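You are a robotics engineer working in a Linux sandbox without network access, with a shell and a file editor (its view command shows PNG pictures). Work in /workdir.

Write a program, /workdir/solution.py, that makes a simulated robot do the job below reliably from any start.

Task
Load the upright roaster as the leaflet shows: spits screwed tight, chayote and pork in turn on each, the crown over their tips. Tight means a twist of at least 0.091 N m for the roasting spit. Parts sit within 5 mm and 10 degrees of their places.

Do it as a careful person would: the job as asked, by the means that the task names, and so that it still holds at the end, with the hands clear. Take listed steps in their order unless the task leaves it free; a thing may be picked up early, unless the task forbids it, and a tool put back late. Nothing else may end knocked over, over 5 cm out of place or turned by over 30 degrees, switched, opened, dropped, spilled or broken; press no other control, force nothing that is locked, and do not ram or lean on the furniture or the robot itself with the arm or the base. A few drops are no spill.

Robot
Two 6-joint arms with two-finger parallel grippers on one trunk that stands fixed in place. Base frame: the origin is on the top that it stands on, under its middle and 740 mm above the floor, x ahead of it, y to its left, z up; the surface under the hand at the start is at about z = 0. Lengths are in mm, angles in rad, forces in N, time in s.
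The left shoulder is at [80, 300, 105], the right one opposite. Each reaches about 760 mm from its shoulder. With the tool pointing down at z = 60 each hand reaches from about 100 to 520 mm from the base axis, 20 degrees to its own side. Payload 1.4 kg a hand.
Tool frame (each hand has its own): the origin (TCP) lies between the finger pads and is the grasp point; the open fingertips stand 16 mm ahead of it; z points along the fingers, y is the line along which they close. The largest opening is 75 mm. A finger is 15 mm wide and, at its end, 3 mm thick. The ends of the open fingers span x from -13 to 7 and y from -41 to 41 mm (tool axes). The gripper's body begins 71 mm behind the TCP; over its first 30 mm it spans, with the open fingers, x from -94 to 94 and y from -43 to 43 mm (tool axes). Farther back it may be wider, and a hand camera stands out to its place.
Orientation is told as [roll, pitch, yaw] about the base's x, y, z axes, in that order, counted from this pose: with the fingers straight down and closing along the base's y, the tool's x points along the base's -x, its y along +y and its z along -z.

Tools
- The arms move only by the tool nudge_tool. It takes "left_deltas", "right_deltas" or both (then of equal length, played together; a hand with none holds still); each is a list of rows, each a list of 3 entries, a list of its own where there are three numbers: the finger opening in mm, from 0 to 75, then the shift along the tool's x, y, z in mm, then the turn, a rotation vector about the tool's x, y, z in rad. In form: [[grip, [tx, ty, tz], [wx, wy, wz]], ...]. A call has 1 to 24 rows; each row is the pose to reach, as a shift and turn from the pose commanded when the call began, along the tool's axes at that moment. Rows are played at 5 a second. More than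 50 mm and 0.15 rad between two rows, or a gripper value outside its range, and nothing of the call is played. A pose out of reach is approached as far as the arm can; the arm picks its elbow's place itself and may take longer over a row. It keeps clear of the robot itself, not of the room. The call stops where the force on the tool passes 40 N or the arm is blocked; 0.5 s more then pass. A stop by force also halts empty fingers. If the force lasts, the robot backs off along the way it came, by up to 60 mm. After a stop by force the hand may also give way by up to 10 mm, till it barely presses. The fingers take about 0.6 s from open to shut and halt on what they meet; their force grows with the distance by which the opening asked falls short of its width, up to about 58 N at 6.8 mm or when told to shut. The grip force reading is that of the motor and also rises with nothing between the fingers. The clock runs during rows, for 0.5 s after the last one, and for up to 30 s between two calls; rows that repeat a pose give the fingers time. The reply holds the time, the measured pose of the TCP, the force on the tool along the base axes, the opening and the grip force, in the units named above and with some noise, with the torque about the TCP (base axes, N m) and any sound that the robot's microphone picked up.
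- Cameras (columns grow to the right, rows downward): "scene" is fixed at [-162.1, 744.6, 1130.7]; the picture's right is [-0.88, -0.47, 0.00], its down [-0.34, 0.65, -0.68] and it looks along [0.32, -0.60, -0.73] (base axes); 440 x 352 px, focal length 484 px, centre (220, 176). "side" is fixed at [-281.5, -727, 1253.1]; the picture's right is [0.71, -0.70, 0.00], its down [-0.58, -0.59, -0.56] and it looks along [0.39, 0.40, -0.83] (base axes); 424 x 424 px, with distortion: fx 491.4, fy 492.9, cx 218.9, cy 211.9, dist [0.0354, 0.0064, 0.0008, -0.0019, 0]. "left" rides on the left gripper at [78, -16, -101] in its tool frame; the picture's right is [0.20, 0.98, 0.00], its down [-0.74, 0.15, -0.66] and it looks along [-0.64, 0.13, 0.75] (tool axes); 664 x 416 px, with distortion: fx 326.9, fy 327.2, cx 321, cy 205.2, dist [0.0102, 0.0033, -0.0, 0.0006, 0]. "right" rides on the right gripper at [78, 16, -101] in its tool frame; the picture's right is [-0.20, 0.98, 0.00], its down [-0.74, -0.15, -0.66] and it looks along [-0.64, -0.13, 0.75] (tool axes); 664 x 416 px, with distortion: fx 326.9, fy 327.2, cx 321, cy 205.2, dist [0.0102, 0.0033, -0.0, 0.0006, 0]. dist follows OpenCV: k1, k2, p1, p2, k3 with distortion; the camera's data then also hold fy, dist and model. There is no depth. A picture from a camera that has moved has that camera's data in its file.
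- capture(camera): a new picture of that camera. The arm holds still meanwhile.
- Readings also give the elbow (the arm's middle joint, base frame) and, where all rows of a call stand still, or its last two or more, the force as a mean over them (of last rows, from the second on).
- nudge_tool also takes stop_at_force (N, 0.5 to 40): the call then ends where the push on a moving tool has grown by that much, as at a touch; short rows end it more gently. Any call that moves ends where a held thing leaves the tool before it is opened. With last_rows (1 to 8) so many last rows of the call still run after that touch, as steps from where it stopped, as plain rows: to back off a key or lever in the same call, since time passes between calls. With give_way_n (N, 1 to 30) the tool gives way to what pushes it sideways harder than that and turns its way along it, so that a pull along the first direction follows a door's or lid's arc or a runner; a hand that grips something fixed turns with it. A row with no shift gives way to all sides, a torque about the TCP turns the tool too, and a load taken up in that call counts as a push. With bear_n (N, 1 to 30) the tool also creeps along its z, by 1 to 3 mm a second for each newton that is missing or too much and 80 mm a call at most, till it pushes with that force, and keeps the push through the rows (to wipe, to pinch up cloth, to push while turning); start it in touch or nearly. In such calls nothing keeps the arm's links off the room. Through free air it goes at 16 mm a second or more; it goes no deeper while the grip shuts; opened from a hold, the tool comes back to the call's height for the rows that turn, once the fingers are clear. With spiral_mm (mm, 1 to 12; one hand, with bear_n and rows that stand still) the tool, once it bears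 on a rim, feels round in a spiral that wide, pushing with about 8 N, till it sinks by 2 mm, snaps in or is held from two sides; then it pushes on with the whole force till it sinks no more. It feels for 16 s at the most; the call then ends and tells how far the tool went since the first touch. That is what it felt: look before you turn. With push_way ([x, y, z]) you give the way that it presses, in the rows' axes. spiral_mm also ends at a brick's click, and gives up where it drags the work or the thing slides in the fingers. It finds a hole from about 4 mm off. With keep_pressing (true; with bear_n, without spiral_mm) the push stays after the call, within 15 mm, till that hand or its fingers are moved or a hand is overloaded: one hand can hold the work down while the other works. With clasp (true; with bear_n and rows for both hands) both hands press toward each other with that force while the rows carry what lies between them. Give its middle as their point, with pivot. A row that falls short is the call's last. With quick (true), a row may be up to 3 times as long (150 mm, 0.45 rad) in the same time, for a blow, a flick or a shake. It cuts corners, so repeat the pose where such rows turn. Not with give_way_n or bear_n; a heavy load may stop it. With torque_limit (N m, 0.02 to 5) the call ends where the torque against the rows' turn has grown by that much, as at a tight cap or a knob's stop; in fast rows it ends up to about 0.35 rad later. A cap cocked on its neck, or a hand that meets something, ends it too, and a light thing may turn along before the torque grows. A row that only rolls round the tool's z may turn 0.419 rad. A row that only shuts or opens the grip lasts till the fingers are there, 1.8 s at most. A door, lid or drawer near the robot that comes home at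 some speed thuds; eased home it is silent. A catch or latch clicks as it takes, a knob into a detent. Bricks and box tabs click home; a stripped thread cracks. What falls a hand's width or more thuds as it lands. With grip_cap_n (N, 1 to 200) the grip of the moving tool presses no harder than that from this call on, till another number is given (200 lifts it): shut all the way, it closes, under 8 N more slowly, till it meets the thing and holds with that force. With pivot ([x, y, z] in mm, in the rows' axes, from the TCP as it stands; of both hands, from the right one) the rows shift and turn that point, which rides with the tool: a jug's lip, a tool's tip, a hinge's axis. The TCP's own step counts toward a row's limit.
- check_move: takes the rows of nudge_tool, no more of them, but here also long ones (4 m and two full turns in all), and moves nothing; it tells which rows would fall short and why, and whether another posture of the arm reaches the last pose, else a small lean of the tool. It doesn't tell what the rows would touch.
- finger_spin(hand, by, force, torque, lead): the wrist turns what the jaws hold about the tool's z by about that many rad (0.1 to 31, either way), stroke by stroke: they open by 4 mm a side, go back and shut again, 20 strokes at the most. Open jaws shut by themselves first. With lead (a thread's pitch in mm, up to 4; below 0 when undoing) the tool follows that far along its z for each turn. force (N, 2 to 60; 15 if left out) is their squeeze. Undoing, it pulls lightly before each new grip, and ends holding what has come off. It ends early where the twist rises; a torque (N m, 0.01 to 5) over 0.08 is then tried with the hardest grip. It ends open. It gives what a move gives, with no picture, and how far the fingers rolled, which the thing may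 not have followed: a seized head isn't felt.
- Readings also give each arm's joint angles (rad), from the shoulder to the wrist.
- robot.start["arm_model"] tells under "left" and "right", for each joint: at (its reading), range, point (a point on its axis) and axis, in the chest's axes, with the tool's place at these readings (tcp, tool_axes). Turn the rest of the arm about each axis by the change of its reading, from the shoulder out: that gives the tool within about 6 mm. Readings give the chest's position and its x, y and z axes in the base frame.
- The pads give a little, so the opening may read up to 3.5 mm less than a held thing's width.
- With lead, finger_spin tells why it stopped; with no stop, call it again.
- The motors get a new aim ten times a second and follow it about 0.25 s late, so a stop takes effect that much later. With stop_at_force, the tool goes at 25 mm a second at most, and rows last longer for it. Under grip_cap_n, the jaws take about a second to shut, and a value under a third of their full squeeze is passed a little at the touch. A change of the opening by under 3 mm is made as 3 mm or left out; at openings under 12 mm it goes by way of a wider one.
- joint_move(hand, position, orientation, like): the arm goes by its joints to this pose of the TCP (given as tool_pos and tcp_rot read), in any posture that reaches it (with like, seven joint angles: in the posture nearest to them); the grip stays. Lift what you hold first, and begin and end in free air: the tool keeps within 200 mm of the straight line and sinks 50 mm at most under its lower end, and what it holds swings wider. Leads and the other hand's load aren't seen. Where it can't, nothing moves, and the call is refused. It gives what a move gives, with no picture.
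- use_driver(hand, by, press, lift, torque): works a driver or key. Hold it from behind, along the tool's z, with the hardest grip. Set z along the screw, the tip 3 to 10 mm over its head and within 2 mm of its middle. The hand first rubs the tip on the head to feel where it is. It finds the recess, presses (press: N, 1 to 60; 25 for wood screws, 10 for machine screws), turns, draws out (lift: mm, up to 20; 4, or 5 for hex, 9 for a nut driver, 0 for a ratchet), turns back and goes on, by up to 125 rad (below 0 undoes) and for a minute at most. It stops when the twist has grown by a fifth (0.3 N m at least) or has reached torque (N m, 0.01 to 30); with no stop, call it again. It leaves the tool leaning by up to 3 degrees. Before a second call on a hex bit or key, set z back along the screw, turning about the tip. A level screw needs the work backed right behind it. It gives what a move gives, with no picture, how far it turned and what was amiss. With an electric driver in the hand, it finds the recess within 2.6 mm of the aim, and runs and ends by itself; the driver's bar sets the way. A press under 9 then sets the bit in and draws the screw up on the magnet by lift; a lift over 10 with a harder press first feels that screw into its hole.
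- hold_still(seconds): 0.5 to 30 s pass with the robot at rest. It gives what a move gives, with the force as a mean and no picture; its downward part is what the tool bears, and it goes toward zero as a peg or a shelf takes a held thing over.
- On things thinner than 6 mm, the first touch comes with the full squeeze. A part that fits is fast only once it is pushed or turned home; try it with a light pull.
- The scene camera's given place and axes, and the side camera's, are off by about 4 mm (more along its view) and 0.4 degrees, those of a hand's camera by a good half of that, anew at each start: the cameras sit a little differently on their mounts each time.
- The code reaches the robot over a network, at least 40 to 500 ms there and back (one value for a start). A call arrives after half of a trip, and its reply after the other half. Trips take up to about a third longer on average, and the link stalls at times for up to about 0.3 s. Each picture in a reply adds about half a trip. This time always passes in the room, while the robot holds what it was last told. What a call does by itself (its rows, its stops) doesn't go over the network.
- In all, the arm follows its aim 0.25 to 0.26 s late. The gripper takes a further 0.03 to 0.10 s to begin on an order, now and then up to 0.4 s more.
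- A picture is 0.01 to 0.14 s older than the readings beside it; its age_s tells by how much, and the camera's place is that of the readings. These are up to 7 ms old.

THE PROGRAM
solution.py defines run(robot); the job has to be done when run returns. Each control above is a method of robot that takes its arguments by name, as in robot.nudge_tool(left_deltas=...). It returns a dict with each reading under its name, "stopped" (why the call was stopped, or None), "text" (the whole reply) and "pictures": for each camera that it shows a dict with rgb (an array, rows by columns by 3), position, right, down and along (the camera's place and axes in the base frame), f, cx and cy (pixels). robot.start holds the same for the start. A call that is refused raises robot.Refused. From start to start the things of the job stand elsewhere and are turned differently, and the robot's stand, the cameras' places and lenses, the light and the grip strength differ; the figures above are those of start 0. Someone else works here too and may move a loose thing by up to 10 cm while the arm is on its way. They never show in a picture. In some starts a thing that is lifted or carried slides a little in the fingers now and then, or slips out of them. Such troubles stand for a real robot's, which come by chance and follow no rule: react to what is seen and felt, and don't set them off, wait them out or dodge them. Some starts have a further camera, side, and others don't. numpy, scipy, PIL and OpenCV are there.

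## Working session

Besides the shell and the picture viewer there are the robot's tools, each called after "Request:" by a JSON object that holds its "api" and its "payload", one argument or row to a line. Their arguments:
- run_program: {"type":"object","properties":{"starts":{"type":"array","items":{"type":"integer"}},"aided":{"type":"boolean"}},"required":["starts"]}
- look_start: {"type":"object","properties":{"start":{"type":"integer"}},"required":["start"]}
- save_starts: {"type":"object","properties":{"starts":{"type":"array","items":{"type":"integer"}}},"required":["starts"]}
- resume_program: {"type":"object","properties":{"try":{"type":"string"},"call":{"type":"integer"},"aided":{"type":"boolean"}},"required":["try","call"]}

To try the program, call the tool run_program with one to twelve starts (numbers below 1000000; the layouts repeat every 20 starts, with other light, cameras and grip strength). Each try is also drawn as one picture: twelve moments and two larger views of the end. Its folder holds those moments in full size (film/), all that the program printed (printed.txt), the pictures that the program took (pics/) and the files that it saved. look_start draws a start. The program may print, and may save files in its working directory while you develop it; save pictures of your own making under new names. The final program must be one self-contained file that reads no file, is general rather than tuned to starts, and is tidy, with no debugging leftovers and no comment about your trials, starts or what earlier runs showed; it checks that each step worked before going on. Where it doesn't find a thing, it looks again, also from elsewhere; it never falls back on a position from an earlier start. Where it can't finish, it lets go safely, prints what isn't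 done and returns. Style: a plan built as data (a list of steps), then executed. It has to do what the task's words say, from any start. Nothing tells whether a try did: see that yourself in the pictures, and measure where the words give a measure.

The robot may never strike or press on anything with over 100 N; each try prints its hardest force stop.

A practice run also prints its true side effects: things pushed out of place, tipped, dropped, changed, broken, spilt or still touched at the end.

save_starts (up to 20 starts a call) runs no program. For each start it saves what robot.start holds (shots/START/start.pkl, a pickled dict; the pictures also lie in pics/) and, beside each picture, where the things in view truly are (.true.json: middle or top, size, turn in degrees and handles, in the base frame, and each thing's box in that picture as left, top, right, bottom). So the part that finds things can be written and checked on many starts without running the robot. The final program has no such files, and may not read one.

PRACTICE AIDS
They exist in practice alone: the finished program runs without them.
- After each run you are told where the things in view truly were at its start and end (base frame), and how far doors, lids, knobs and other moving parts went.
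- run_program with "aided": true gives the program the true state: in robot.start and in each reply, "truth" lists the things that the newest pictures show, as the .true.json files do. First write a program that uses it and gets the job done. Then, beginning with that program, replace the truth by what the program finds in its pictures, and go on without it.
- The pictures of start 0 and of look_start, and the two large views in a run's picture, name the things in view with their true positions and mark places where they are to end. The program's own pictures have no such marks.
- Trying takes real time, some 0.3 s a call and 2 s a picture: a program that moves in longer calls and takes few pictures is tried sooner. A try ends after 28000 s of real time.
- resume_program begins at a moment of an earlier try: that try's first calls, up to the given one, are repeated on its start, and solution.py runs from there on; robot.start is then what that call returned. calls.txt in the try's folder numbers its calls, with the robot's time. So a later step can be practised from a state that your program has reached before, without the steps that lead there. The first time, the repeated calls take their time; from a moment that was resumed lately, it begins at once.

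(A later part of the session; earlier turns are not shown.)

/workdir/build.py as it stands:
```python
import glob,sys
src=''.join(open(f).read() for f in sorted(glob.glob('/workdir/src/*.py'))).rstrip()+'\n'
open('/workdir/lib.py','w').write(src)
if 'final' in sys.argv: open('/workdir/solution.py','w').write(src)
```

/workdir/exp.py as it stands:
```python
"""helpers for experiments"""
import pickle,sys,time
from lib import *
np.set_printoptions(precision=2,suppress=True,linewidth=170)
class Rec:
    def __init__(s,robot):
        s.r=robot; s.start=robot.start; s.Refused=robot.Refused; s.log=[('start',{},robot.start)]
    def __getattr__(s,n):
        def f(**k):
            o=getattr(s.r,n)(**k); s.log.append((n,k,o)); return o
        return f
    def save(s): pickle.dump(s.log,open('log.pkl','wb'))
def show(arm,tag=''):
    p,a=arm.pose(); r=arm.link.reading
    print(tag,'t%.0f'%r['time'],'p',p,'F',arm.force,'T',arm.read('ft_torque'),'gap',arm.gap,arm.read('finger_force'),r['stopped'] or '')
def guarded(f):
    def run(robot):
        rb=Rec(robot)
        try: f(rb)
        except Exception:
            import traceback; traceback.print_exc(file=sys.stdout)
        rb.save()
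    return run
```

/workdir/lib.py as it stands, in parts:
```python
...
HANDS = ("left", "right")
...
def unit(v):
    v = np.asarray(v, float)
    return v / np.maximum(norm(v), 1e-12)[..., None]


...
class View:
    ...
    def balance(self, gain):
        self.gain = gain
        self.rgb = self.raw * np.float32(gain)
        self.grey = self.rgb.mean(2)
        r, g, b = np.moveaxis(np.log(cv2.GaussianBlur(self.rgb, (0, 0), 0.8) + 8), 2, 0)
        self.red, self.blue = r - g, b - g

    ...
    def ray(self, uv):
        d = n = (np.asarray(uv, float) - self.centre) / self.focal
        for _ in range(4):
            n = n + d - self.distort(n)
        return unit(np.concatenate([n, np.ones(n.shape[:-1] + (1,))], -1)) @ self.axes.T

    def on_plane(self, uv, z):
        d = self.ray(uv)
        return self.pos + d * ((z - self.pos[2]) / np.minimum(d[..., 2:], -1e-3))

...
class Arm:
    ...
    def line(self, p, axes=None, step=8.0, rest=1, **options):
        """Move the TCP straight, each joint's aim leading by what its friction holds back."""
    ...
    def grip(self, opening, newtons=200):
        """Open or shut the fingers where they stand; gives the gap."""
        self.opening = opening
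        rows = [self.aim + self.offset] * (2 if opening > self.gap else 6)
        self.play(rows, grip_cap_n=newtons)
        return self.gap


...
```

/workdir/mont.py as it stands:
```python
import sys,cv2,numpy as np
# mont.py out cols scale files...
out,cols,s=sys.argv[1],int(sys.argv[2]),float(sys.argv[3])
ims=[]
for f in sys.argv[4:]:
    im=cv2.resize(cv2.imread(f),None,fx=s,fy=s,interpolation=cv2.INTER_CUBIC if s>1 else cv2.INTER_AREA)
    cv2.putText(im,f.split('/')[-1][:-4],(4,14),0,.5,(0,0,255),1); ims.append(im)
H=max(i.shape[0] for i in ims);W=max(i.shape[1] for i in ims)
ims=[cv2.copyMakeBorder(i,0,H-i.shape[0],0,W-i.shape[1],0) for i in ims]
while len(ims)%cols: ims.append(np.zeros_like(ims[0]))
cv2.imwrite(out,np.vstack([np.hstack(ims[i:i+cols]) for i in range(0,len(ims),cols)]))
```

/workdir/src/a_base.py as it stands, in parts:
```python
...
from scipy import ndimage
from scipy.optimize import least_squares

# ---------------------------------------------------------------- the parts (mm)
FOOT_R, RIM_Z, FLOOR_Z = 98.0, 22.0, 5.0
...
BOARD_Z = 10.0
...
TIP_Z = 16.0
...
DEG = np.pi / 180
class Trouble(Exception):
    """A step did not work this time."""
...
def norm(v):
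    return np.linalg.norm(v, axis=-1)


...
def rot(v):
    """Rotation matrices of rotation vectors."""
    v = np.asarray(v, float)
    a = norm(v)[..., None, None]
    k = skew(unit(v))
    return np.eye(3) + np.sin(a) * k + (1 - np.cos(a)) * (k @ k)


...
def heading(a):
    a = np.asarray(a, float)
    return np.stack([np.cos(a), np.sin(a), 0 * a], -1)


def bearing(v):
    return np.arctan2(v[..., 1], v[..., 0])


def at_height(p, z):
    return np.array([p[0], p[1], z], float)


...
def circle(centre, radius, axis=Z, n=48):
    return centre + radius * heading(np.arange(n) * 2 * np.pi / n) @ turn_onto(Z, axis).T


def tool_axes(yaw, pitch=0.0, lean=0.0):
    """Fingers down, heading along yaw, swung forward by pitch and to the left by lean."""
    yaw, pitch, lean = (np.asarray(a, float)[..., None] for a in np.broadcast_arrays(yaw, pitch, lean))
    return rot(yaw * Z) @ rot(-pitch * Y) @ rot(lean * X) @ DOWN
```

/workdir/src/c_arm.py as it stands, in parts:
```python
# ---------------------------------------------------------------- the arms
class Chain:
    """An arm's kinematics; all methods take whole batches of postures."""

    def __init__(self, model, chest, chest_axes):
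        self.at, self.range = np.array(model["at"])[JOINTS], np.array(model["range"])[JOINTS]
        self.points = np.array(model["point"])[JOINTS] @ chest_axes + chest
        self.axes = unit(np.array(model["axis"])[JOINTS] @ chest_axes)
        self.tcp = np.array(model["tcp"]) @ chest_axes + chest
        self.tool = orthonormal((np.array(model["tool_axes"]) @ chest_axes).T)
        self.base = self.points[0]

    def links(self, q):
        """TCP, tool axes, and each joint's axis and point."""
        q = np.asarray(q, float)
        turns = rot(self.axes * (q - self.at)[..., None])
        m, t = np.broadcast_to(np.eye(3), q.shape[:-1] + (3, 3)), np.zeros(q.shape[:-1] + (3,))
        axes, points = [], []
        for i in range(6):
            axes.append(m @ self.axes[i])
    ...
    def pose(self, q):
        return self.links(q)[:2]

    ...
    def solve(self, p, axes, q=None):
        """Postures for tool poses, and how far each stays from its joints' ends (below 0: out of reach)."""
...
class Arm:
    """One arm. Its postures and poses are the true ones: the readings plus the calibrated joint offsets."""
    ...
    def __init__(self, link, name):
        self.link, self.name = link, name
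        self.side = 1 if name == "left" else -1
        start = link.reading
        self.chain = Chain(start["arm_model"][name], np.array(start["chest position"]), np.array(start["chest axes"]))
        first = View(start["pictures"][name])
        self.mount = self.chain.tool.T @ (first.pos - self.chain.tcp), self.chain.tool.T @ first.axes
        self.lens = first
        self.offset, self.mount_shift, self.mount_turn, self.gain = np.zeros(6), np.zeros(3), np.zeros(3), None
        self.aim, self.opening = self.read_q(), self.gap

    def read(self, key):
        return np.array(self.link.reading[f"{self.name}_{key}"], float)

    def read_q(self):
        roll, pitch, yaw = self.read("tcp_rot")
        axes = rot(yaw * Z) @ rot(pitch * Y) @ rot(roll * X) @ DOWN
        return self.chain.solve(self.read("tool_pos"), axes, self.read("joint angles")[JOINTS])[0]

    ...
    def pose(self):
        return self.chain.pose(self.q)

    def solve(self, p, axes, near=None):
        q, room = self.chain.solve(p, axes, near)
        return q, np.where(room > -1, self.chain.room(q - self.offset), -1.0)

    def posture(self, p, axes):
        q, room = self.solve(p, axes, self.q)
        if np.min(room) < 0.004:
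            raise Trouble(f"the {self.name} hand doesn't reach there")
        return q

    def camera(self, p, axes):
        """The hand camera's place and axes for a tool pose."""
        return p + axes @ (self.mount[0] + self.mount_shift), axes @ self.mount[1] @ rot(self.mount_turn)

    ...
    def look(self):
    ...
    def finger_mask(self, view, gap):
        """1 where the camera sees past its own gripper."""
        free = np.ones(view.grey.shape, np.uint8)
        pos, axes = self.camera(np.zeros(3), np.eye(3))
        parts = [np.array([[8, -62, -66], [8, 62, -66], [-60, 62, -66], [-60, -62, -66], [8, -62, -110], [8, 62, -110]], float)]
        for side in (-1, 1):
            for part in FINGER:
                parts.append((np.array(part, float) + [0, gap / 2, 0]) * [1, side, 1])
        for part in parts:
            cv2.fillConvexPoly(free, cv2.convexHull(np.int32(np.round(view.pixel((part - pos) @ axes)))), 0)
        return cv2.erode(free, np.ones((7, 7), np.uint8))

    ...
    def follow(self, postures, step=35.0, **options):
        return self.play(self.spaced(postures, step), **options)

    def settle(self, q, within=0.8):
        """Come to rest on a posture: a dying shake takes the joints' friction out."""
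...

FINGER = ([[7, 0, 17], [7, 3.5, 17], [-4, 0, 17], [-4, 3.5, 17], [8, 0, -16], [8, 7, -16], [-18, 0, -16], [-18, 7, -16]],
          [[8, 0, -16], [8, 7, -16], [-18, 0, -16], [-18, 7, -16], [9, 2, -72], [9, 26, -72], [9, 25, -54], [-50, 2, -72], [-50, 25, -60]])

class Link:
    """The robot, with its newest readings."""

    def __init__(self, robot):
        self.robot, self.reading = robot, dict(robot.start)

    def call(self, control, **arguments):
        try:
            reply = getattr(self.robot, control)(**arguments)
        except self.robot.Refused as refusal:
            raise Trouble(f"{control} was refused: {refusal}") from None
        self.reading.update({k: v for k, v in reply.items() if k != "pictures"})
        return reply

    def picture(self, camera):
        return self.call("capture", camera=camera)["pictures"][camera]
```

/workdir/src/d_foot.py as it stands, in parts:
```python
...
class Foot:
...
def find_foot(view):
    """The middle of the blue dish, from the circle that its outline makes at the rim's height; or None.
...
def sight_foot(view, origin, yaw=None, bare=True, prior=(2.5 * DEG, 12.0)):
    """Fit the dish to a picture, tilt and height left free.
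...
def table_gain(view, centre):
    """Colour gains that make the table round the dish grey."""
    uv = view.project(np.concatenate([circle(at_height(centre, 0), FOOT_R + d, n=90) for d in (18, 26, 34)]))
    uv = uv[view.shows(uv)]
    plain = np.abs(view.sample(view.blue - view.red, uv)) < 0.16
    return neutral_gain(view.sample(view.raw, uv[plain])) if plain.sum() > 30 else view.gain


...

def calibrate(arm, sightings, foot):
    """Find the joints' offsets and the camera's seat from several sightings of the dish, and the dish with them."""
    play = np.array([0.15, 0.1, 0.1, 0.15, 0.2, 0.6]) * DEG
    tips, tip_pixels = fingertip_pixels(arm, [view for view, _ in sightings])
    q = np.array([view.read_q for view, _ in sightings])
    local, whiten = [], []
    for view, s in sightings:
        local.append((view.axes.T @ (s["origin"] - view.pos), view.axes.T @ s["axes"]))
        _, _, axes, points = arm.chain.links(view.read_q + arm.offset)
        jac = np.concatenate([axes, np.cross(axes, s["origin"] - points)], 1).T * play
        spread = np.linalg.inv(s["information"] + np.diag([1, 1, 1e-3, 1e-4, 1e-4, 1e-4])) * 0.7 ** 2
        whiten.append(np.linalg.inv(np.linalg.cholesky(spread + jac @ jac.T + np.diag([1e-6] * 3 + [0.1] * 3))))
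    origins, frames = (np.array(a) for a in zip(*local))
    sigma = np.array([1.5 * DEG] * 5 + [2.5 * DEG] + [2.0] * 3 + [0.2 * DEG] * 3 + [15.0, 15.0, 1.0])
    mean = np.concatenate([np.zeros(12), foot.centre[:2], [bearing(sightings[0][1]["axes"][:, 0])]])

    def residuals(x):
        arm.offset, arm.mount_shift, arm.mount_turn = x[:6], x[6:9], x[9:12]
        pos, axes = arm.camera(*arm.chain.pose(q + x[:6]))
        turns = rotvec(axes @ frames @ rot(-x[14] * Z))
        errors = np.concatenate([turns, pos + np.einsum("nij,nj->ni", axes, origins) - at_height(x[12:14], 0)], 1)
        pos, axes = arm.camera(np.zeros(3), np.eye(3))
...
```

View /workdir/v/a.png

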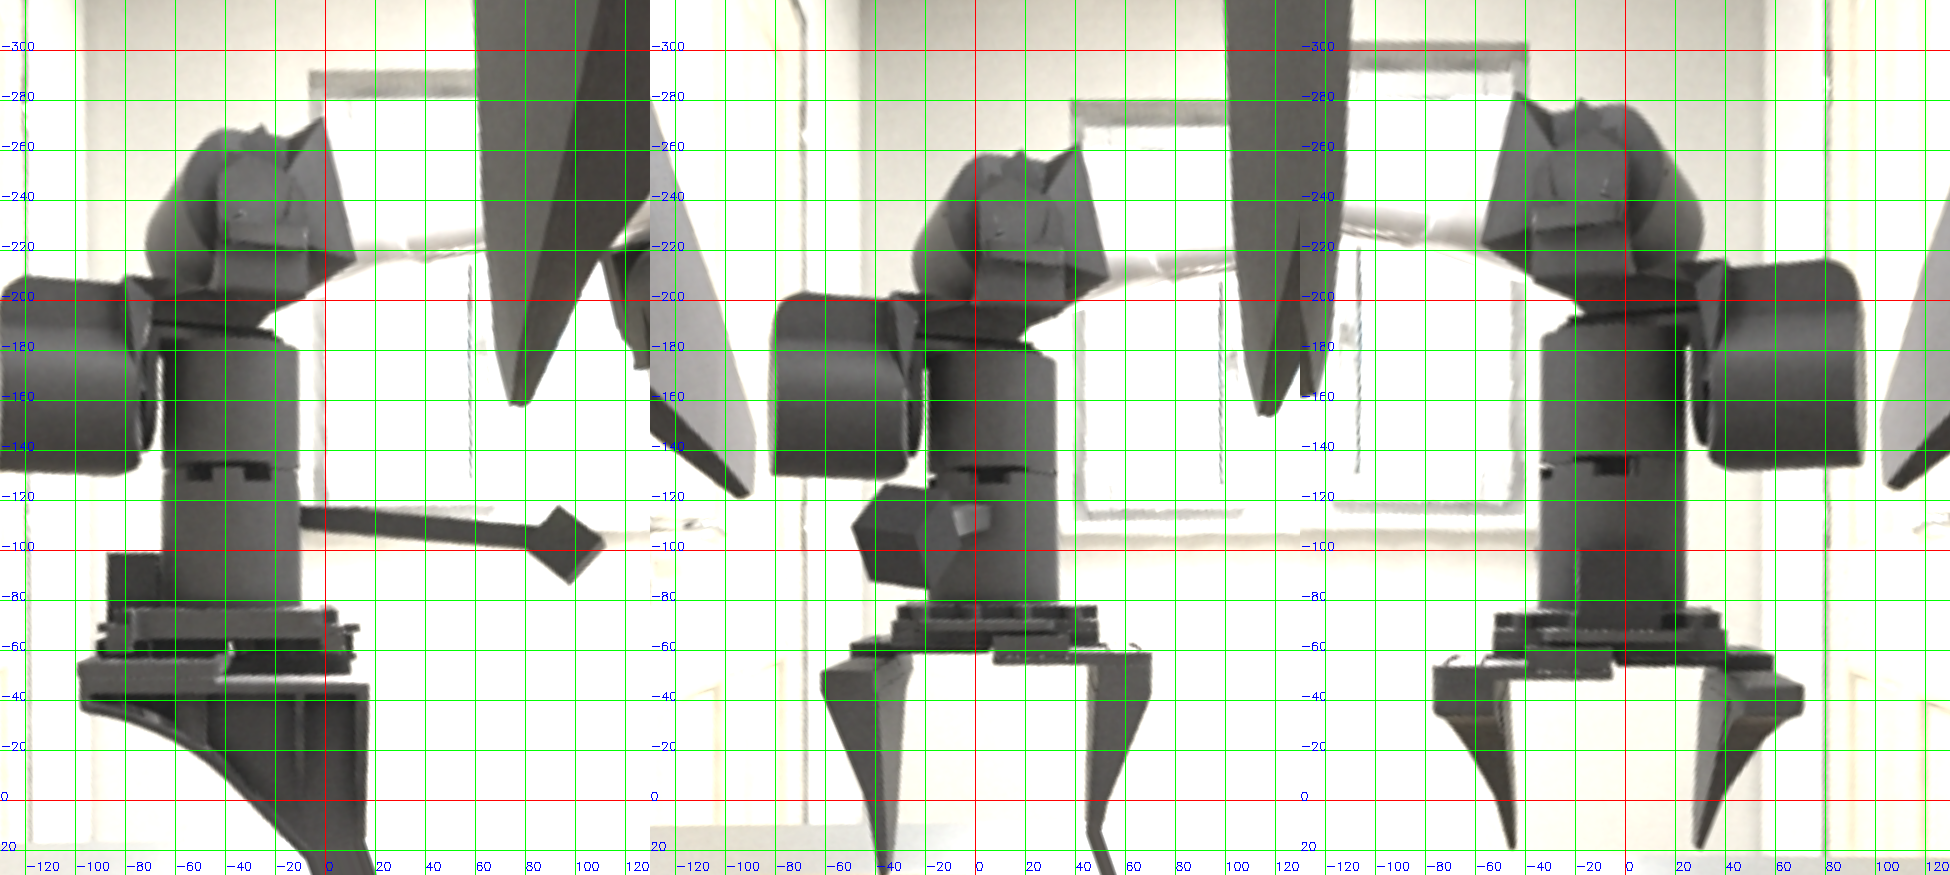

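```bash
cd /workdir
python3 - <<'E'
s=open('src/a_base.py').read()
s=s.replace("from scipy.optimize import least_squares\n","from scipy.spatial import ConvexHull\n")
open('src/a_base.py','w').write(s)
s=open('src/c_arm.py').read()
i=s.index("FINGER = ("); j=s.index("class Link:")
s=s[:i]+s[j:]
s=s.replace("""# ---------------------------------------------------------------- the arms
""","""# ---------------------------------------------------------------- the arms
def slab(*edges):
    \"\"\"Corners of a convex piece of the hand, from edges (x, z, least y, greatest y) in tool axes.\"\"\"
    return np.array([[x, y, z] for x, z, *ys in edges for y in ys], float)


FINGER = (slab((7, 16, 0, 3), (-6, 16, 0, 3), (8, -16, 0, 7), (-43, -16, 0, 7)),
          slab((8, -16, 0, 7), (-43, -16, 0, 7), (9, -54, 0, 26), (9, -68, 0, 26), (-96, -44, 0, 26), (-96, -68, 0, 26)))
SLIDE = slab((8, -60, -48, 48), (-96, -60, -48, 48), (0, -130, -34, 34), (-96, -130, -34, 34))
CAMERA = slab((76, -100, -40, 40), (92, -85, -40, 40), (107, -102, -40, 40), (90, -120, -40, 40))
BRACKET = slab((-15, -104, -14, 14), (-15, -118, -14, 14), (80, -100, -22, 22), (80, -112, -22, 22))
WRIST = slab((-8, -130, -36, 36), (-80, -130, -36, 36), (-8, -270, -36, 36), (-80, -270, -36, 36))


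def fingers(gap):
    return [(part + gap / 2 * Y) * [1, side, 1] for side in (-1, 1) for part in FINGER]


""")
old=s[s.index("        parts = [np.array([[8, -62"):s.index("        for part in parts:")]
s=s.replace(old,"").replace("for part in parts:","for part in fingers(gap) + [SLIDE]:")
s=s.replace("self.aim, self.opening = self.read_q(), self.gap","self.aim, self.opening, self.load = self.read_q(), self.gap, np.zeros((0, 4))")
open('src/c_arm.py','w').write(s)
E
cat > src/e_room.py <<'E'
# ---------------------------------------------------------------- keeping clear
def balls(centres, radius):
    centres = np.reshape(centres, (-1, 3))
    return np.column_stack([centres, np.broadcast_to(radius, len(centres))])


class Room:
    """What the hands must keep clear of: balls round the things and the robot, the table and the leaflet."""

    LEAFLET_X, LEAFLET_HALF, LEAFLET_LEAN = 518.0, 240.0, 28 * DEG

    def __init__(self):
        self.foot, self.things, self.leaflet = None, [], None

    def obstacles(self, arm, but=()):
        found = [balls(np.outer(np.arange(0, 500, 40), Z), 55.0)]
        found += [balls(at_height(arm.chain.base * [1, side, 1], 0) + np.outer([20, 60, 100], Z), 48.0) for side in (-1, 1)]
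        if self.foot is not None and self.foot not in but:
            found.append(balls(circle(self.foot.centre + 15 * Z, FOOT_R - 6, n=60), 8.0))
        return np.concatenate(found + [thing.balls() for thing in self.things if thing not in but])

    def off_leaflet(self, points):
        if self.leaflet is None:
            return np.full(points.shape[:-1], np.inf)
        edge, back, half = self.leaflet
        d = points - edge
        ahead = d[..., 2] * np.sin(self.LEAFLET_LEAN) - d @ back * np.cos(self.LEAFLET_LEAN)
        return np.maximum(ahead, np.abs(d @ np.cross(Z, back)) - half)

    def clearance(self, arm, q, gap=None, load=None, but=(), ground=BOARD_Z):
        """For each posture, the least distance of the hand and its load from everything else."""
        p, axes, joint_axes, joints = arm.chain.links(np.atleast_2d(q))
        load = arm.load if load is None else load
        parts = fingers(max(arm.gap, arm.opening) if gap is None else gap) + [SLIDE, CAMERA, BRACKET, WRIST]
        corners = p[:, None] + np.concatenate(parts) @ np.swapaxes(axes, 1, 2)
        least = np.minimum(corners[..., 2] - ground, self.off_leaflet(corners)).min(1)
        motor = joints[:, 4, None] + 55 * joint_axes[:, 4, None] * [[-1], [1]]
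        least = np.minimum(least, self.off_leaflet(motor).min(1) - 45)
        others = self.obstacles(arm, but)
        upper = joints[:, 1, None] + (joints[:, 2] - joints[:, 1])[:, None] * np.linspace(0.15, 1, 5)[:, None]
        local = (np.concatenate([np.broadcast_to(others[:, :3], (len(p), len(others), 3)), upper], 1) - p[:, None]) @ axes
        radii = np.broadcast_to(np.concatenate([others[:, 3], np.full(5, 34.0)]), local.shape[:2])
        near = np.nonzero(norm(local - [0, 0, -50]) - radii < 170)
        local, radii, gaps = local[near], radii[near], np.full(len(near[0]), np.inf)
        for part in parts:
            faces = np.unique(ConvexHull(part).equations.round(4), axis=0)
            box = norm(np.maximum(0, np.maximum(part.min(0) - local, local - part.max(0))))
            inside = (local @ faces[:, :3].T + faces[:, 3]).max(1)
            gaps = np.minimum(gaps, np.where(inside > 0, np.maximum(inside, box), inside))
        if len(load):
            gaps = np.minimum(gaps, (norm(local[:, None] - load[:, :3]) - load[:, 3]).min(1))
            held = p[:, None] + load[:, :3] @ np.swapaxes(axes, 1, 2)
            least = np.minimum(least, (np.minimum(held[..., 2] - ground, self.off_leaflet(held)) - load[:, 3]).min(1))
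        np.minimum.at(least, near[0], gaps - radii)
        return np.minimum(least, 40.0)

    def raised(self, arm, q, rise, back=0.0):
        """A posture above another, the tool swung outward as far as the wrist needs."""
        p, axes = arm.chain.pose(q)
        out = heading(bearing(p - arm.chain.base))
        swings = rot(np.outer(np.arange(0, 50, 6) * DEG, np.cross(out, Z)))
        postures, room = arm.solve(p + rise * Z - back * out, swings @ axes, q)
        return postures[np.argmax(room > 0.02)] if room.max() > 0.02 else q

    def route(self, arm, goal, but=(), margin=16.0):
        """Postures that lead to a goal, as low as is safe."""
        start = arm.q
        z0, z1 = arm.chain.pose(np.array([start, goal]))[0][:, 2]
        ends = self.clearance(arm, [start, goal], but=but)
        best, most = None, -np.inf
        for level, back in [(None, 0)] + [(z, b) for b in (0, 60, -60) for z in (50, 80, 110, 150, 190, 240, 290)]:
            way = [start, goal]
            if level is not None:
                way[1:1] = [self.raised(arm, q, max(level - z, 0), back) for q, z in ((start, z0), (goal, z1))]
            path = np.concatenate([np.linspace(a, b, 2 + int(np.abs(b - a).max() / 0.025)) for a, b in zip(way, way[1:])])
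            steps = norm(np.diff(arm.chain.pose(path)[0], axis=0, prepend=arm.chain.pose(start)[0][None]))
            gone = np.cumsum(steps)
            wanted = np.minimum(margin, np.minimum(ends[0] - 1.5 + 0.1 * gone, ends[1] - 1.5 + 0.1 * (gone[-1] - gone)))
            spare = np.min(self.clearance(arm, path, but=but) - wanted)
            if spare >= 0:
                return way[1:]
            if spare > most:
                best, most = way[1:], spare
        if most < -0.6 * margin:
            raise Trouble(f"no clear way for the {arm.name} hand")
        return best

    def travel(self, arm, goal, but=(), settle=True):
        ended = arm.follow(self.route(arm, goal, but)) or (arm.settle(goal) if settle else None)
        if ended == "blocked":
            raise Trouble(f"the {arm.name} hand was stopped on its way")
        return ended


E
cat >> src/d_foot.py <<'E'
E
cat > src/f_cal.py <<'E'
def viewpoints(room, arm, target, pixel, distance, count=1500, lowest=100.0, seed=0):
    """Random postures that show a target near a pixel of the hand's picture."""
    chance = np.random.default_rng(seed)
    out = bearing(target - arm.chain.base)
    axes = rot(out * Z) @ tool_axes(0, chance.uniform(-25, 45, count) * DEG, chance.uniform(-25, 25, count) * DEG)
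    axes = axes @ rot(chance.uniform(-85, 85, (count, 1)) * DEG * Z)
    seat, lens = arm.camera(np.zeros(3), axes)
    uv = np.array(pixel) + chance.uniform(-1, 1, (count, 2)) * [90, 15]
    rays = np.einsum("nij,nj->ni", lens, arm.lens.ray(uv) @ arm.lens.axes)
    p = target - rays * chance.uniform(*distance, (count, 1)) - seat
    q, slack = arm.solve(p, axes)
    keep = (slack > 0.06) & (rays[:, 2] < -0.45) & (p[:, 2] > lowest)
    q = q[keep]
    return q[room.clearance(arm, q, ground=lowest - TIP_Z - 30) > 29] if len(q) else q


def spread_out(postures, first, count):
    """Postures as unlike each other as can be, in an order that makes a short tour."""
    weights = np.array([1, 1, 1, 1.5, 1.5, 0.6])
    chosen = [postures[np.argmin(norm((postures - postures.mean(0)) * weights))]]
    while len(chosen) < count:
        chosen.append(postures[np.argmax(norm((postures[:, None] - chosen) * weights).min(1))])
    tour = [first]
    while chosen:
        tour.append(chosen.pop(int(np.argmin(np.abs(np.array(chosen) - tour[-1]).max(1)))))
    return tour[1:]
E
python3 build.py
cat >> exp.py <<'E'
def truth(st,name): return [t for t in st['truth'] if name in t['name']]
class T:
    def __init__(s,b): s.b=b
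    def balls(s): return s.b
def park(room,arm):
    q,_=arm.solve(np.array([190,arm.side*490,150.]),tool_axes(arm.side*55*DEG,15*DEG)); room.travel(arm,q,settle=False)
def calib(room,arm,c,n=8,fix=True):
    room.foot=Foot(c); room.leaflet=(np.array([520,c[1],0]),X,240)
    Q=viewpoints(room,arm,at_height(c,15),(332,115),(260,400),lowest=110); print('viewpoints',len(Q))
    V=[]
    for q in spread_out(Q,arm.q,n):
        room.travel(arm,q); V.append(arm.look())
    cs=[find_foot(v) for v in V]
    arm.gain=np.median([table_gain(v,c) for v,c in zip(V,cs) if c is not None],0)
    S=[];yaw=None
    for v,c1 in zip(V,cs):
        if c1 is None: continue
        v.balance(arm.gain); s=sight_foot(v,c1,yaw)
        if s and s['studs']>=2: S.append((v,s)); yaw=bearing(s['axes'][:,0])
    f,rms=calibrate(arm,S,Foot(c),1.0 if fix else 15.)
    print(arm.name,len(S),arm.offset/DEG,arm.mount_shift,arm.mount_turn/DEG,f.centre,'%.1f %.2f'%(f.yaw/DEG,rms))
    room.foot=f
    return f
E
python3 - <<'E'
s=open('/workdir/src/d_foot.py').read()
s=s.replace("def calibrate(arm, sightings, foot):","def calibrate(arm, sightings, foot, doubt):").replace("[15.0, 15.0, 1.0]","[doubt, doubt, 1.0]")
open('/workdir/src/d_foot.py','w').write(s)
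E
python3 build.py
cat > solution.py <<'E'
import sys; sys.path.insert(0,'/workdir')
from exp import *
@guarded
def run(robot):
    link=Link(robot); L,R=Arm(link,'left'),Arm(link,'right'); room=Room()
    c=np.array(truth(robot.start,'foot')[0]['centre']); park(room,R)
    f=calib(room,L,c)
    sp=truth(robot.start,'spit'); print(sp)
    s=min(sp,key=lambda t:t['centre'][0]); c=np.array(s['centre'])
    q=L.posture(c+[-20,0,70],tool_axes(0,10*DEG)); room.travel(L,q); L.look()
    pickle.dump((L.offset,L.mount_shift,L.mount_turn,L.gain,f,L.aim,R.aim),open('state.pkl','wb'))
E

```

```text
(no output)
```

Request:
{"api": "run_program", "payload": {
  "starts": [4],
  "aided": true
}}

```text
start 4: the program ran to its end; ended at 88 s after 44 calls; force stops 0; side effects: none; picture: runs/008_start4/film.png
truly, at the start (base frame, mm): roaster foot middle [344.0, 55.0, 11.0], turned -90.0 degrees; chayote round middle [244.0, 430.0, 19.0], turned -90.0 degrees; pork round middle [262.0, -122.0, 19.0], turned -23.0 degrees; chayote round middle [307.0, 433.0, 19.0], turned 28.0 degrees; pork round middle [324.0, -160.0, 19.0], turned -90.0 degrees; chayote round middle [167.0, 191.0, 9.0], turned -58.0 degrees; pork round middle [189.0, -156.0, 15.0], turned -58.0 degrees; chayote round middle [148.0, 299.0, 9.0], turned -25.0 degrees; pork round middle [324.0, -240.0, 19.0], turned -90.0 degrees; chayote round middle [176.0, 460.0, 9.0], turned -155.0 degrees; pork round middle [184.0, -256.0, 14.0], turned -8.0 degrees; chayote round middle [256.0, 235.0, 19.0], turned -130.0 degrees; pork round middle [390.0, -333.0, 19.0], turned -123.0 degrees; roaster crown middle [422.0, -167.0, 25.0], turned -96.0 degrees; roasting spit middle [533.0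, 296.0, 17.0], turned -1.0 degrees; roasting spit middle [400.0, 367.0, 20.0], turned 2.0 degrees
truly, at the end (base frame, mm): roaster foot middle [344.0, 55.0, 11.0], turned -90.0 degrees; chayote round middle [244.0, 430.0, 19.0], turned -90.0 degrees; pork round middle [262.0, -122.0, 19.0], turned -23.0 degrees; chayote round middle [307.0, 433.0, 19.0], turned 28.0 degrees; pork round middle [324.0, -160.0, 19.0], turned -90.0 degrees; chayote round middle [167.0, 191.0, 9.0], turned -58.0 degrees; pork round middle [189.0, -156.0, 15.0], turned -58.0 degrees; chayote round middle [148.0, 299.0, 9.0], turned -25.0 degrees; pork round middle [324.0, -240.0, 19.0], turned -90.0 degrees; chayote round middle [176.0, 460.0, 9.0], turned -155.0 degrees; pork round middle [184.0, -256.0, 14.0], turned -8.0 degrees; chayote round middle [256.0, 235.0, 19.0], turned -130.0 degrees; pork round middle [390.0, -333.0, 19.0], turned -123.0 degrees; roaster crown middle [422.0, -167.0, 25.0], turned -96.0 degrees; roasting spit middle [533.0, 296.0, 17.0], turned -1.0 degrees; roasting spit middle [400.0, 367.0, 20.0], turned 2.0 degrees
viewpoints 458
left 8 [ 0.18 -0.05  0.23 -0.33 -0.    0.29] [0.77 1.18 1.13] [-0.41  0.12  0.04] [345.7   53.58   0.  ] 0.3 1.48
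[{'name': 'roasting spit', 'centre': [533.0, 296.0, 17.0], 'size': [28.0, 28.0, 112.0], 'yaw': -1.0, 'tilt': 101, 'foot_top_z': [-11.0, 44.0]}, {'name': 'roasting spit', 'centre': [400.0, 367.0, 20.0], 'size': [28.0, 28.0, 112.0], 'yaw': 2.0, 'tilt': 97, 'foot_top_z': [-1.0, 41.0]}]
```

```bash
cd /workdir && ls runs/008_start4/pics | tr '\n' ' '; tail -5 runs/008_start4/calls.txt | cut -c1-200; python3 mont.py v/a.png 3 1 runs/008_start4/pics/*left.png
```

```text
000_left.json 000_left.png 000_right.json 000_right.png 000_scene.json 000_scene.png 000_side.json 000_side.png 007_left.json 007_left.png 014_left.json 014_left.png 017_left.json 017_left.png 024_left.json 024_left.png 030_left.json 030_left.png 037_left.json 037_left.png 043_left.json 043_left.png 050_left.json 050_left.png 057_left.json 057_left.png 40 80.9 s nudge_tool
41 83.2 s nudge_tool
42 85.4 s nudge_tool
43 87.6 s nudge_tool
44 87.7 s capture
```

View /workdir/v/a.png

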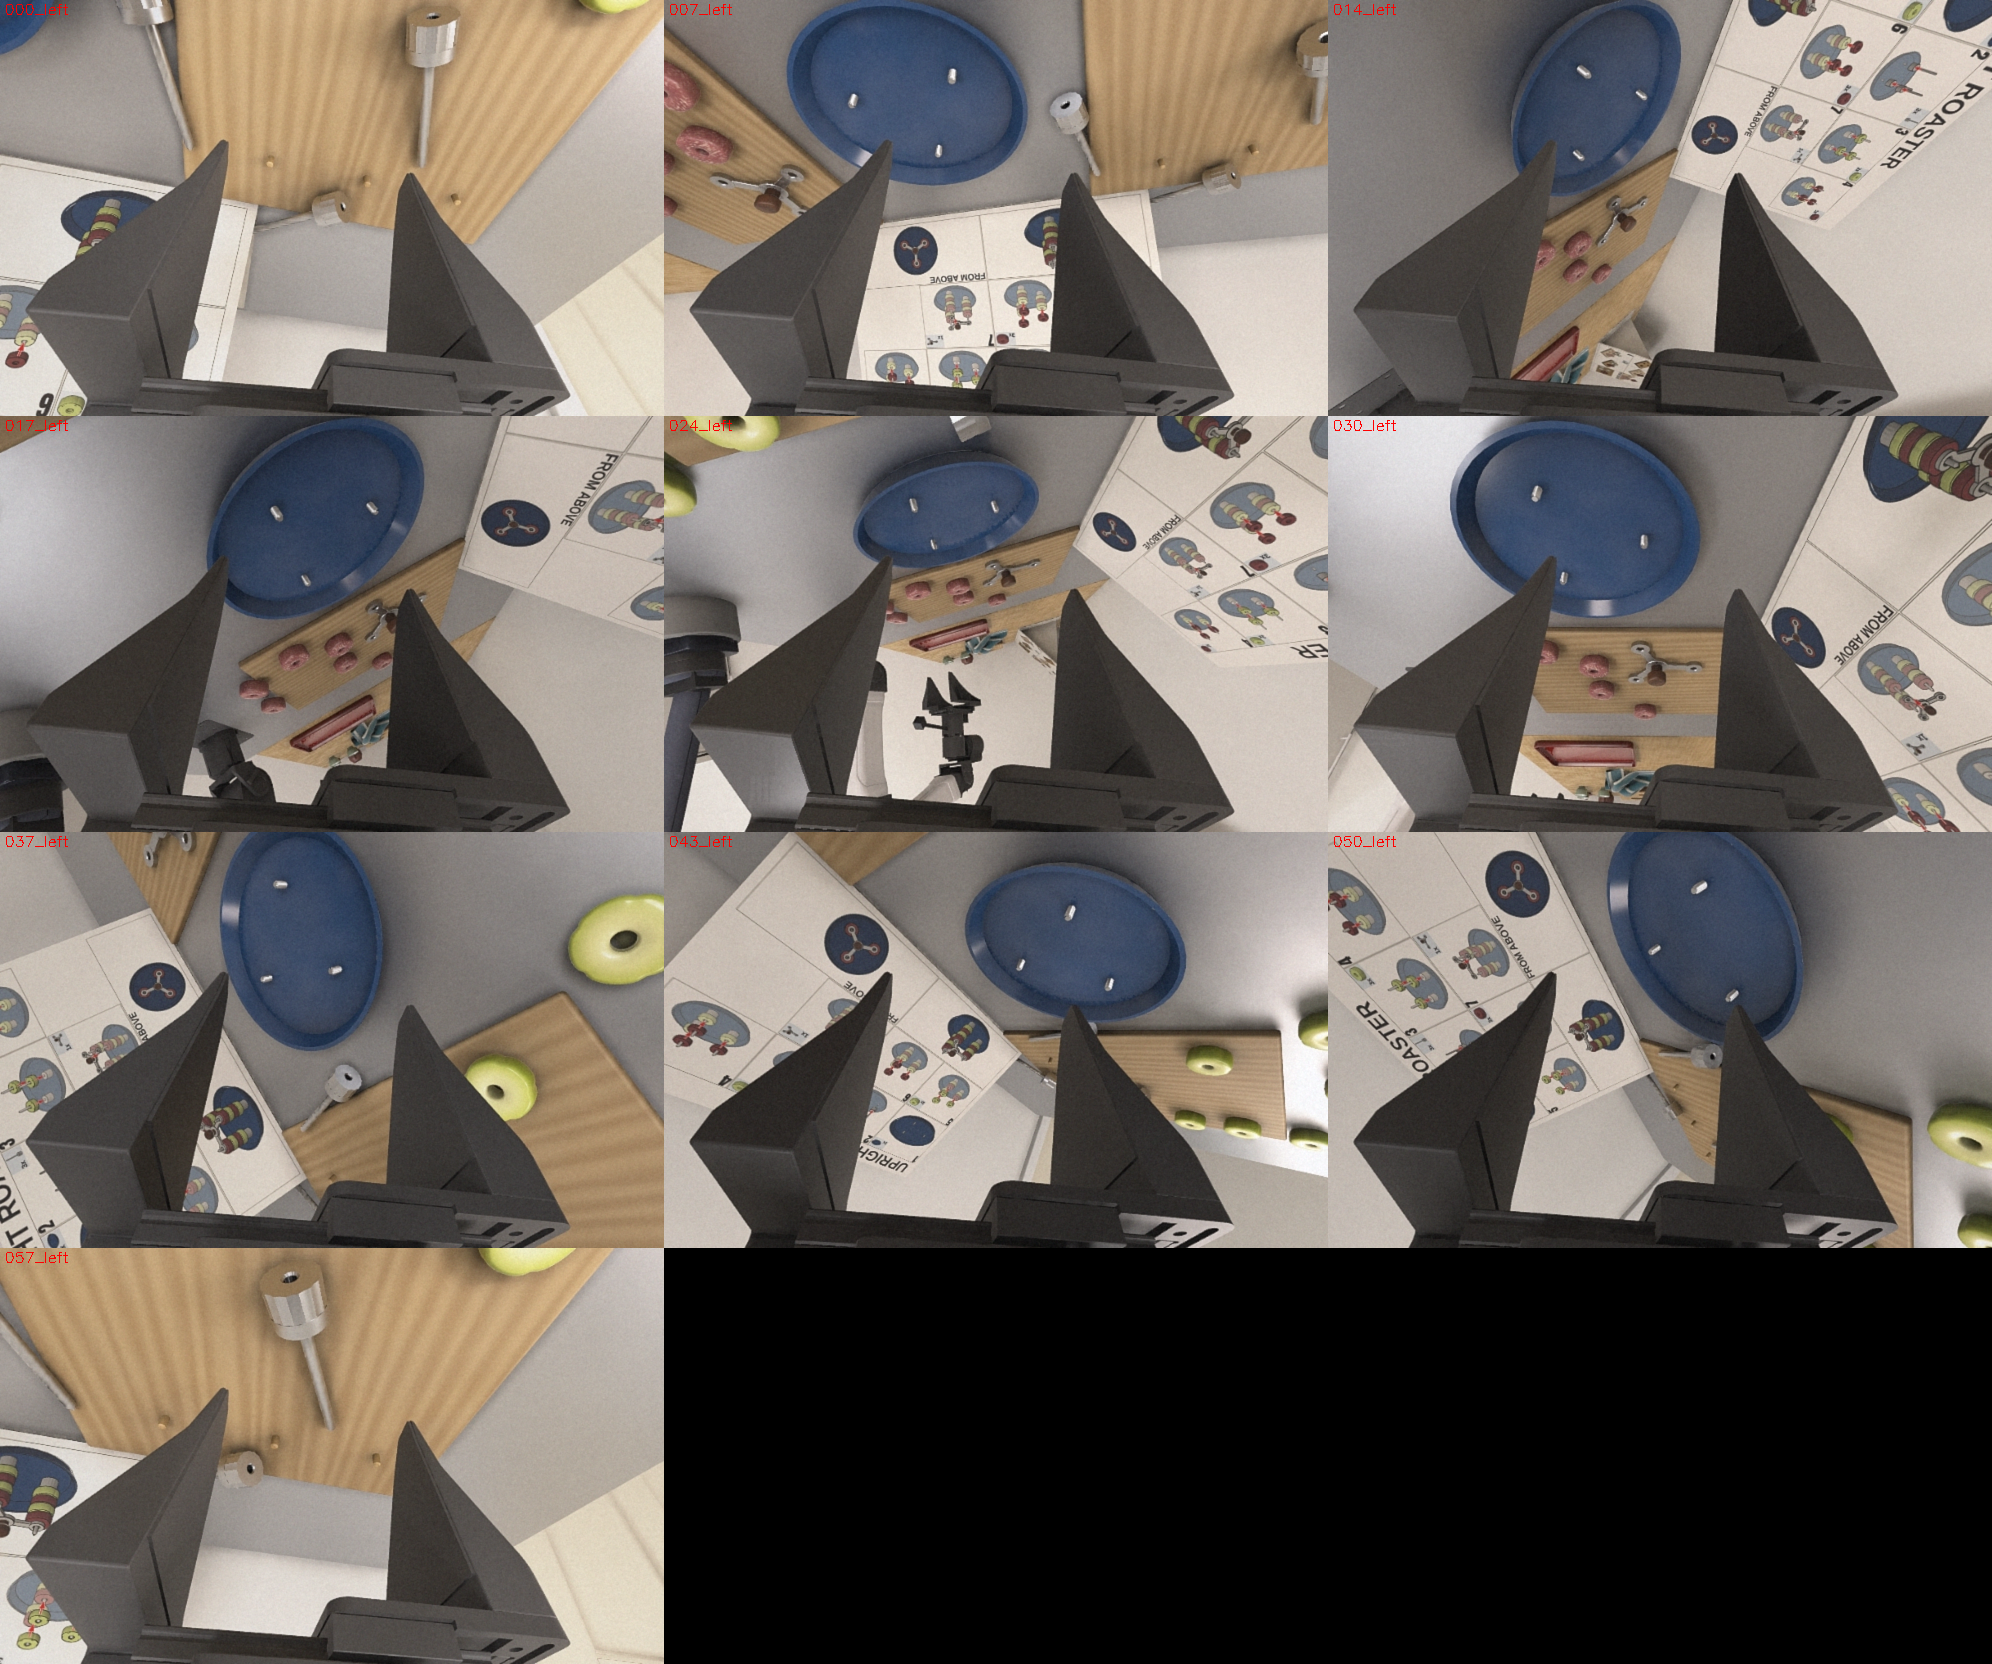

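```bash
cd /workdir && cat >> exp.py <<'E'
def resume(robot,run,state='state.pkl',hand='left'):
    L0=pickle.load(open(f'/workdir/runs/{run}/log.pkl','rb'))
    st=dict(L0[0][2]); now=dict(robot.start); robot.start=st
    link=Link(robot); A={h:Arm(link,h) for h in HANDS}; link.reading.update({k:v for k,v in now.items() if k!='pictures'})
    a=A[hand]; a.offset,a.mount_shift,a.mount_turn,a.gain,f,A['left'].aim,A['right'].aim=pickle.load(open(f'/workdir/runs/{run}/{state}','rb'))
    room=Room(); room.foot=f; room.leaflet=(np.array([520,f.centre[1],0]),X,240)
    a.opening=a.gap
    return link,A['left'],A['right'],room,L0
E
cat > solution.py <<'E'
import sys; sys.path.insert(0,'/workdir')
from exp import *
@guarded
def run(robot):
    link,L,R,room,L0=resume(robot,'008_start4')
    v=L.look()
    tip=v.on_plane([329,180],12.); base=v.on_plane([290,31],25.); d=unit(tip-base); print(tip,base,norm(tip-base))
    g=tip-15*d; ax=tool_axes(bearing(d),5*DEG)
    def tcp(z): return at_height(g,z)-ax@[0,0,TIP_Z]
    L.grip(24); room.travel(L,L.posture(tcp(35),ax)); L.look(); show(L,'hover')
    L.settle(L.posture(tcp(16),ax)); show(L,'low')
    print(L.line(tcp(5),step=1.0,stop_at_force=4)); show(L,'touch'); print('tip z',(L.pose()[0]+L.pose()[1]@[0,0,16])[2])
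    L.line(L.pose()[0]+0.5*Z); L.grip(0,8); show(L,'grip'); L.look()
    p0=L.pose()[0]
    # the right hand watches from the side
    rng=np.random.default_rng(0); n=4000
    a=tool_axes(rng.uniform(.8,2.2,n),rng.uniform(0,1.2,n),rng.uniform(-.3,.3,n)); cp,ca=R.camera(np.zeros(3),a)
    tgt=at_height(g-30*d,70); cam=np.array([400,50,170.]); p=cam-cp; qq,rm=R.solve(p,a); sc=np.where((rm>.05)&(p[:,2]>100),(ca@unit([0,-.35,1]))@unit(tgt-cam),-1); i=sc.argmax(); print(sc[i],p[i])
    R.follow([qq[i]]); R.look()
    for k,t in enumerate((20,45,70,90)):
        p=p0+97*(np.sin(t*DEG)*Z-(1-np.cos(t*DEG))*unit(d*[1,1,0]))*[1,1,1.05]
        print(L.line(p,step=6)); show(L,t); R.look()
    L.look()
    for n in (5,3,2):
        L.grip(0,n); show(L,n); R.look()
    L.look()
E

```

```text
(no output)
```

Request:
{"api": "resume_program", "payload": {
  "try": "008_start4",
  "call": 43,
  "aided": true
}}

```text
start 4: the program ran to its end; ended at 135 s after 33 calls; force stops 0; side effects: roaster spit is still touched; picture: runs/009_start4/film.png
truly, at the start (base frame, mm): roaster foot middle [344.0, 55.0, 11.0], turned -90.0 degrees; chayote round middle [244.0, 430.0, 19.0], turned -90.0 degrees; pork round middle [262.0, -122.0, 19.0], turned -23.0 degrees; chayote round middle [307.0, 433.0, 19.0], turned 28.0 degrees; pork round middle [324.0, -160.0, 19.0], turned -90.0 degrees; chayote round middle [167.0, 191.0, 9.0], turned -58.0 degrees; pork round middle [189.0, -156.0, 15.0], turned -58.0 degrees; chayote round middle [148.0, 299.0, 9.0], turned -25.0 degrees; pork round middle [324.0, -240.0, 19.0], turned -90.0 degrees; chayote round middle [176.0, 460.0, 9.0], turned -155.0 degrees; pork round middle [184.0, -256.0, 14.0], turned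 -8.0 degrees; chayote round middle [256.0, 235.0, 19.0], turned -130.0 degrees; pork round middle [390.0, -333.0, 19.0], turned -123.0 degrees; roaster crown middle [422.0, -167.0, 25.0], turned -96.0 degrees; roasting spit middle [533.0, 296.0, 17.0], turned -1.0 degrees; roasting spit middle [400.0, 367.0, 20.0], turned 2.0 degrees
truly, at the end (base frame, mm): roaster foot middle [344.0, 55.0, 11.0], turned -90.0 degrees; chayote round middle [244.0, 430.0, 19.0], turned -90.0 degrees; pork round middle [262.0, -122.0, 19.0], turned -23.0 degrees; chayote round middle [307.0, 433.0, 19.0], turned 28.0 degrees; pork round middle [324.0, -160.0, 19.0], turned -90.0 degrees; chayote round middle [167.0, 191.0, 9.0], turned -58.0 degrees; pork round middle [189.0, -156.0, 15.0], turned -58.0 degrees; chayote round middle [148.0, 299.0, 9.0], turned -25.0 degrees; pork round middle [324.0, -240.0, 19.0], turned -90.0 degrees; chayote round middle [176.0, 460.0, 9.0], turned -155.0 degrees; pork round middle [184.0, -256.0, 14.0], turned -8.0 degrees; chayote round middle [256.0, 235.0, 19.0], turned -130.0 degrees; pork round middle [390.0, -333.0, 19.0], turned -123.0 degrees; roaster crown middle [422.0, -167.0, 25.0], turned -96.0 degrees; roasting spit middle [533.0, 296.0, 17.0], turned -1.0 degrees; roasting spit middle [309.0, 331.0, 119.0], turned -47.0 degrees
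[450.62 386.26  12.  ] [349.67 346.46  25.  ] 109.29365647616362
hover t98 p [435.75 379.25  52.21] F [ 1.2  0.2 -0.3] T [0.01 0.02 0.  ] gap 24.2 0.1 
low t105 p [435.   380.24  30.72] F [-2.6  0.  -0.4] T [-0.03  0.    0.01] gap 24.2 0.0 
touch
touch t108 p [435.59 380.14  25.62] F [-0.2  0.2  3. ] T [0.04 0.03 0.01] gap 24.2 0.0 stopped in row 9 (left hand): the force on the tool changed by as much as was asked; the commanded pose now lies on the row's line, as far along as the tool got
tip z 9.667387391631697
grip t112 p [435.69 380.14  26.12] F [-0.4  0.4 -0.5] T [ 0.01 -0.01  0.  ] gap 6.0 30.0 
0.9999641557945812 [403.02 178.63 169.58]
None
20 t121 p [431.86 377.36  59.7 ] F [-0.6  0.4 -1.8] T [ 0.01 -0.1  -0.01] gap 6.0 30.0 
None
45 t124 p [410.6  369.64  97.47] F [ 2.9  0.6 -1.3] T [ 0.03 -0.06 -0.09] gap 6.0 30.2 
None
70 t126 p [377.88 356.75 120.65] F [3.  1.4 0.3] T [ 0.02 -0.05 -0.01] gap 6.0 30.4 
None
90 t129 p [344.13 344.25 126.22] F [ 2.9  1.3 -0.4] T [-0.02 -0.03 -0.05] gap 6.0 29.5 
5 t131 p [344.03 344.15 126.22] F [3.1 0.6 0.1] T [-0.01 -0.07  0.  ] gap 6.0 30.0 
3 t133 p [343.93 344.15 126.21] F [1.8 1.4 0.7] T [ 0.03 -0.06 -0.02] gap 6.0 30.3 
2 t135 p [343.83 344.15 126.21] F [ 1.7  0.4 -1.5] T [ 0.   -0.09 -0.05] gap 6.0 30.0
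```

```bash
cd /workdir && ls runs/009_start4/pics | tr '\n' ' '; python3 mont.py v/a.png 3 0.8 $(ls runs/009_start4/pics/*.png | grep -v 000_ | tail -12 | head -9)
```

```text
058_left.json 058_left.png 065_left.json 065_left.png 074_left.json 074_left.png 078_right.json 078_right.png 080_right.json 080_right.png 082_right.json 082_right.png 085_right.json 085_right.png 087_right.json 087_right.png 088_left.json 088_left.png 090_right.json 090_right.png 092_right.json 092_right.png 095_right.json 095_right.png 096_left.json 096_left.png 
```

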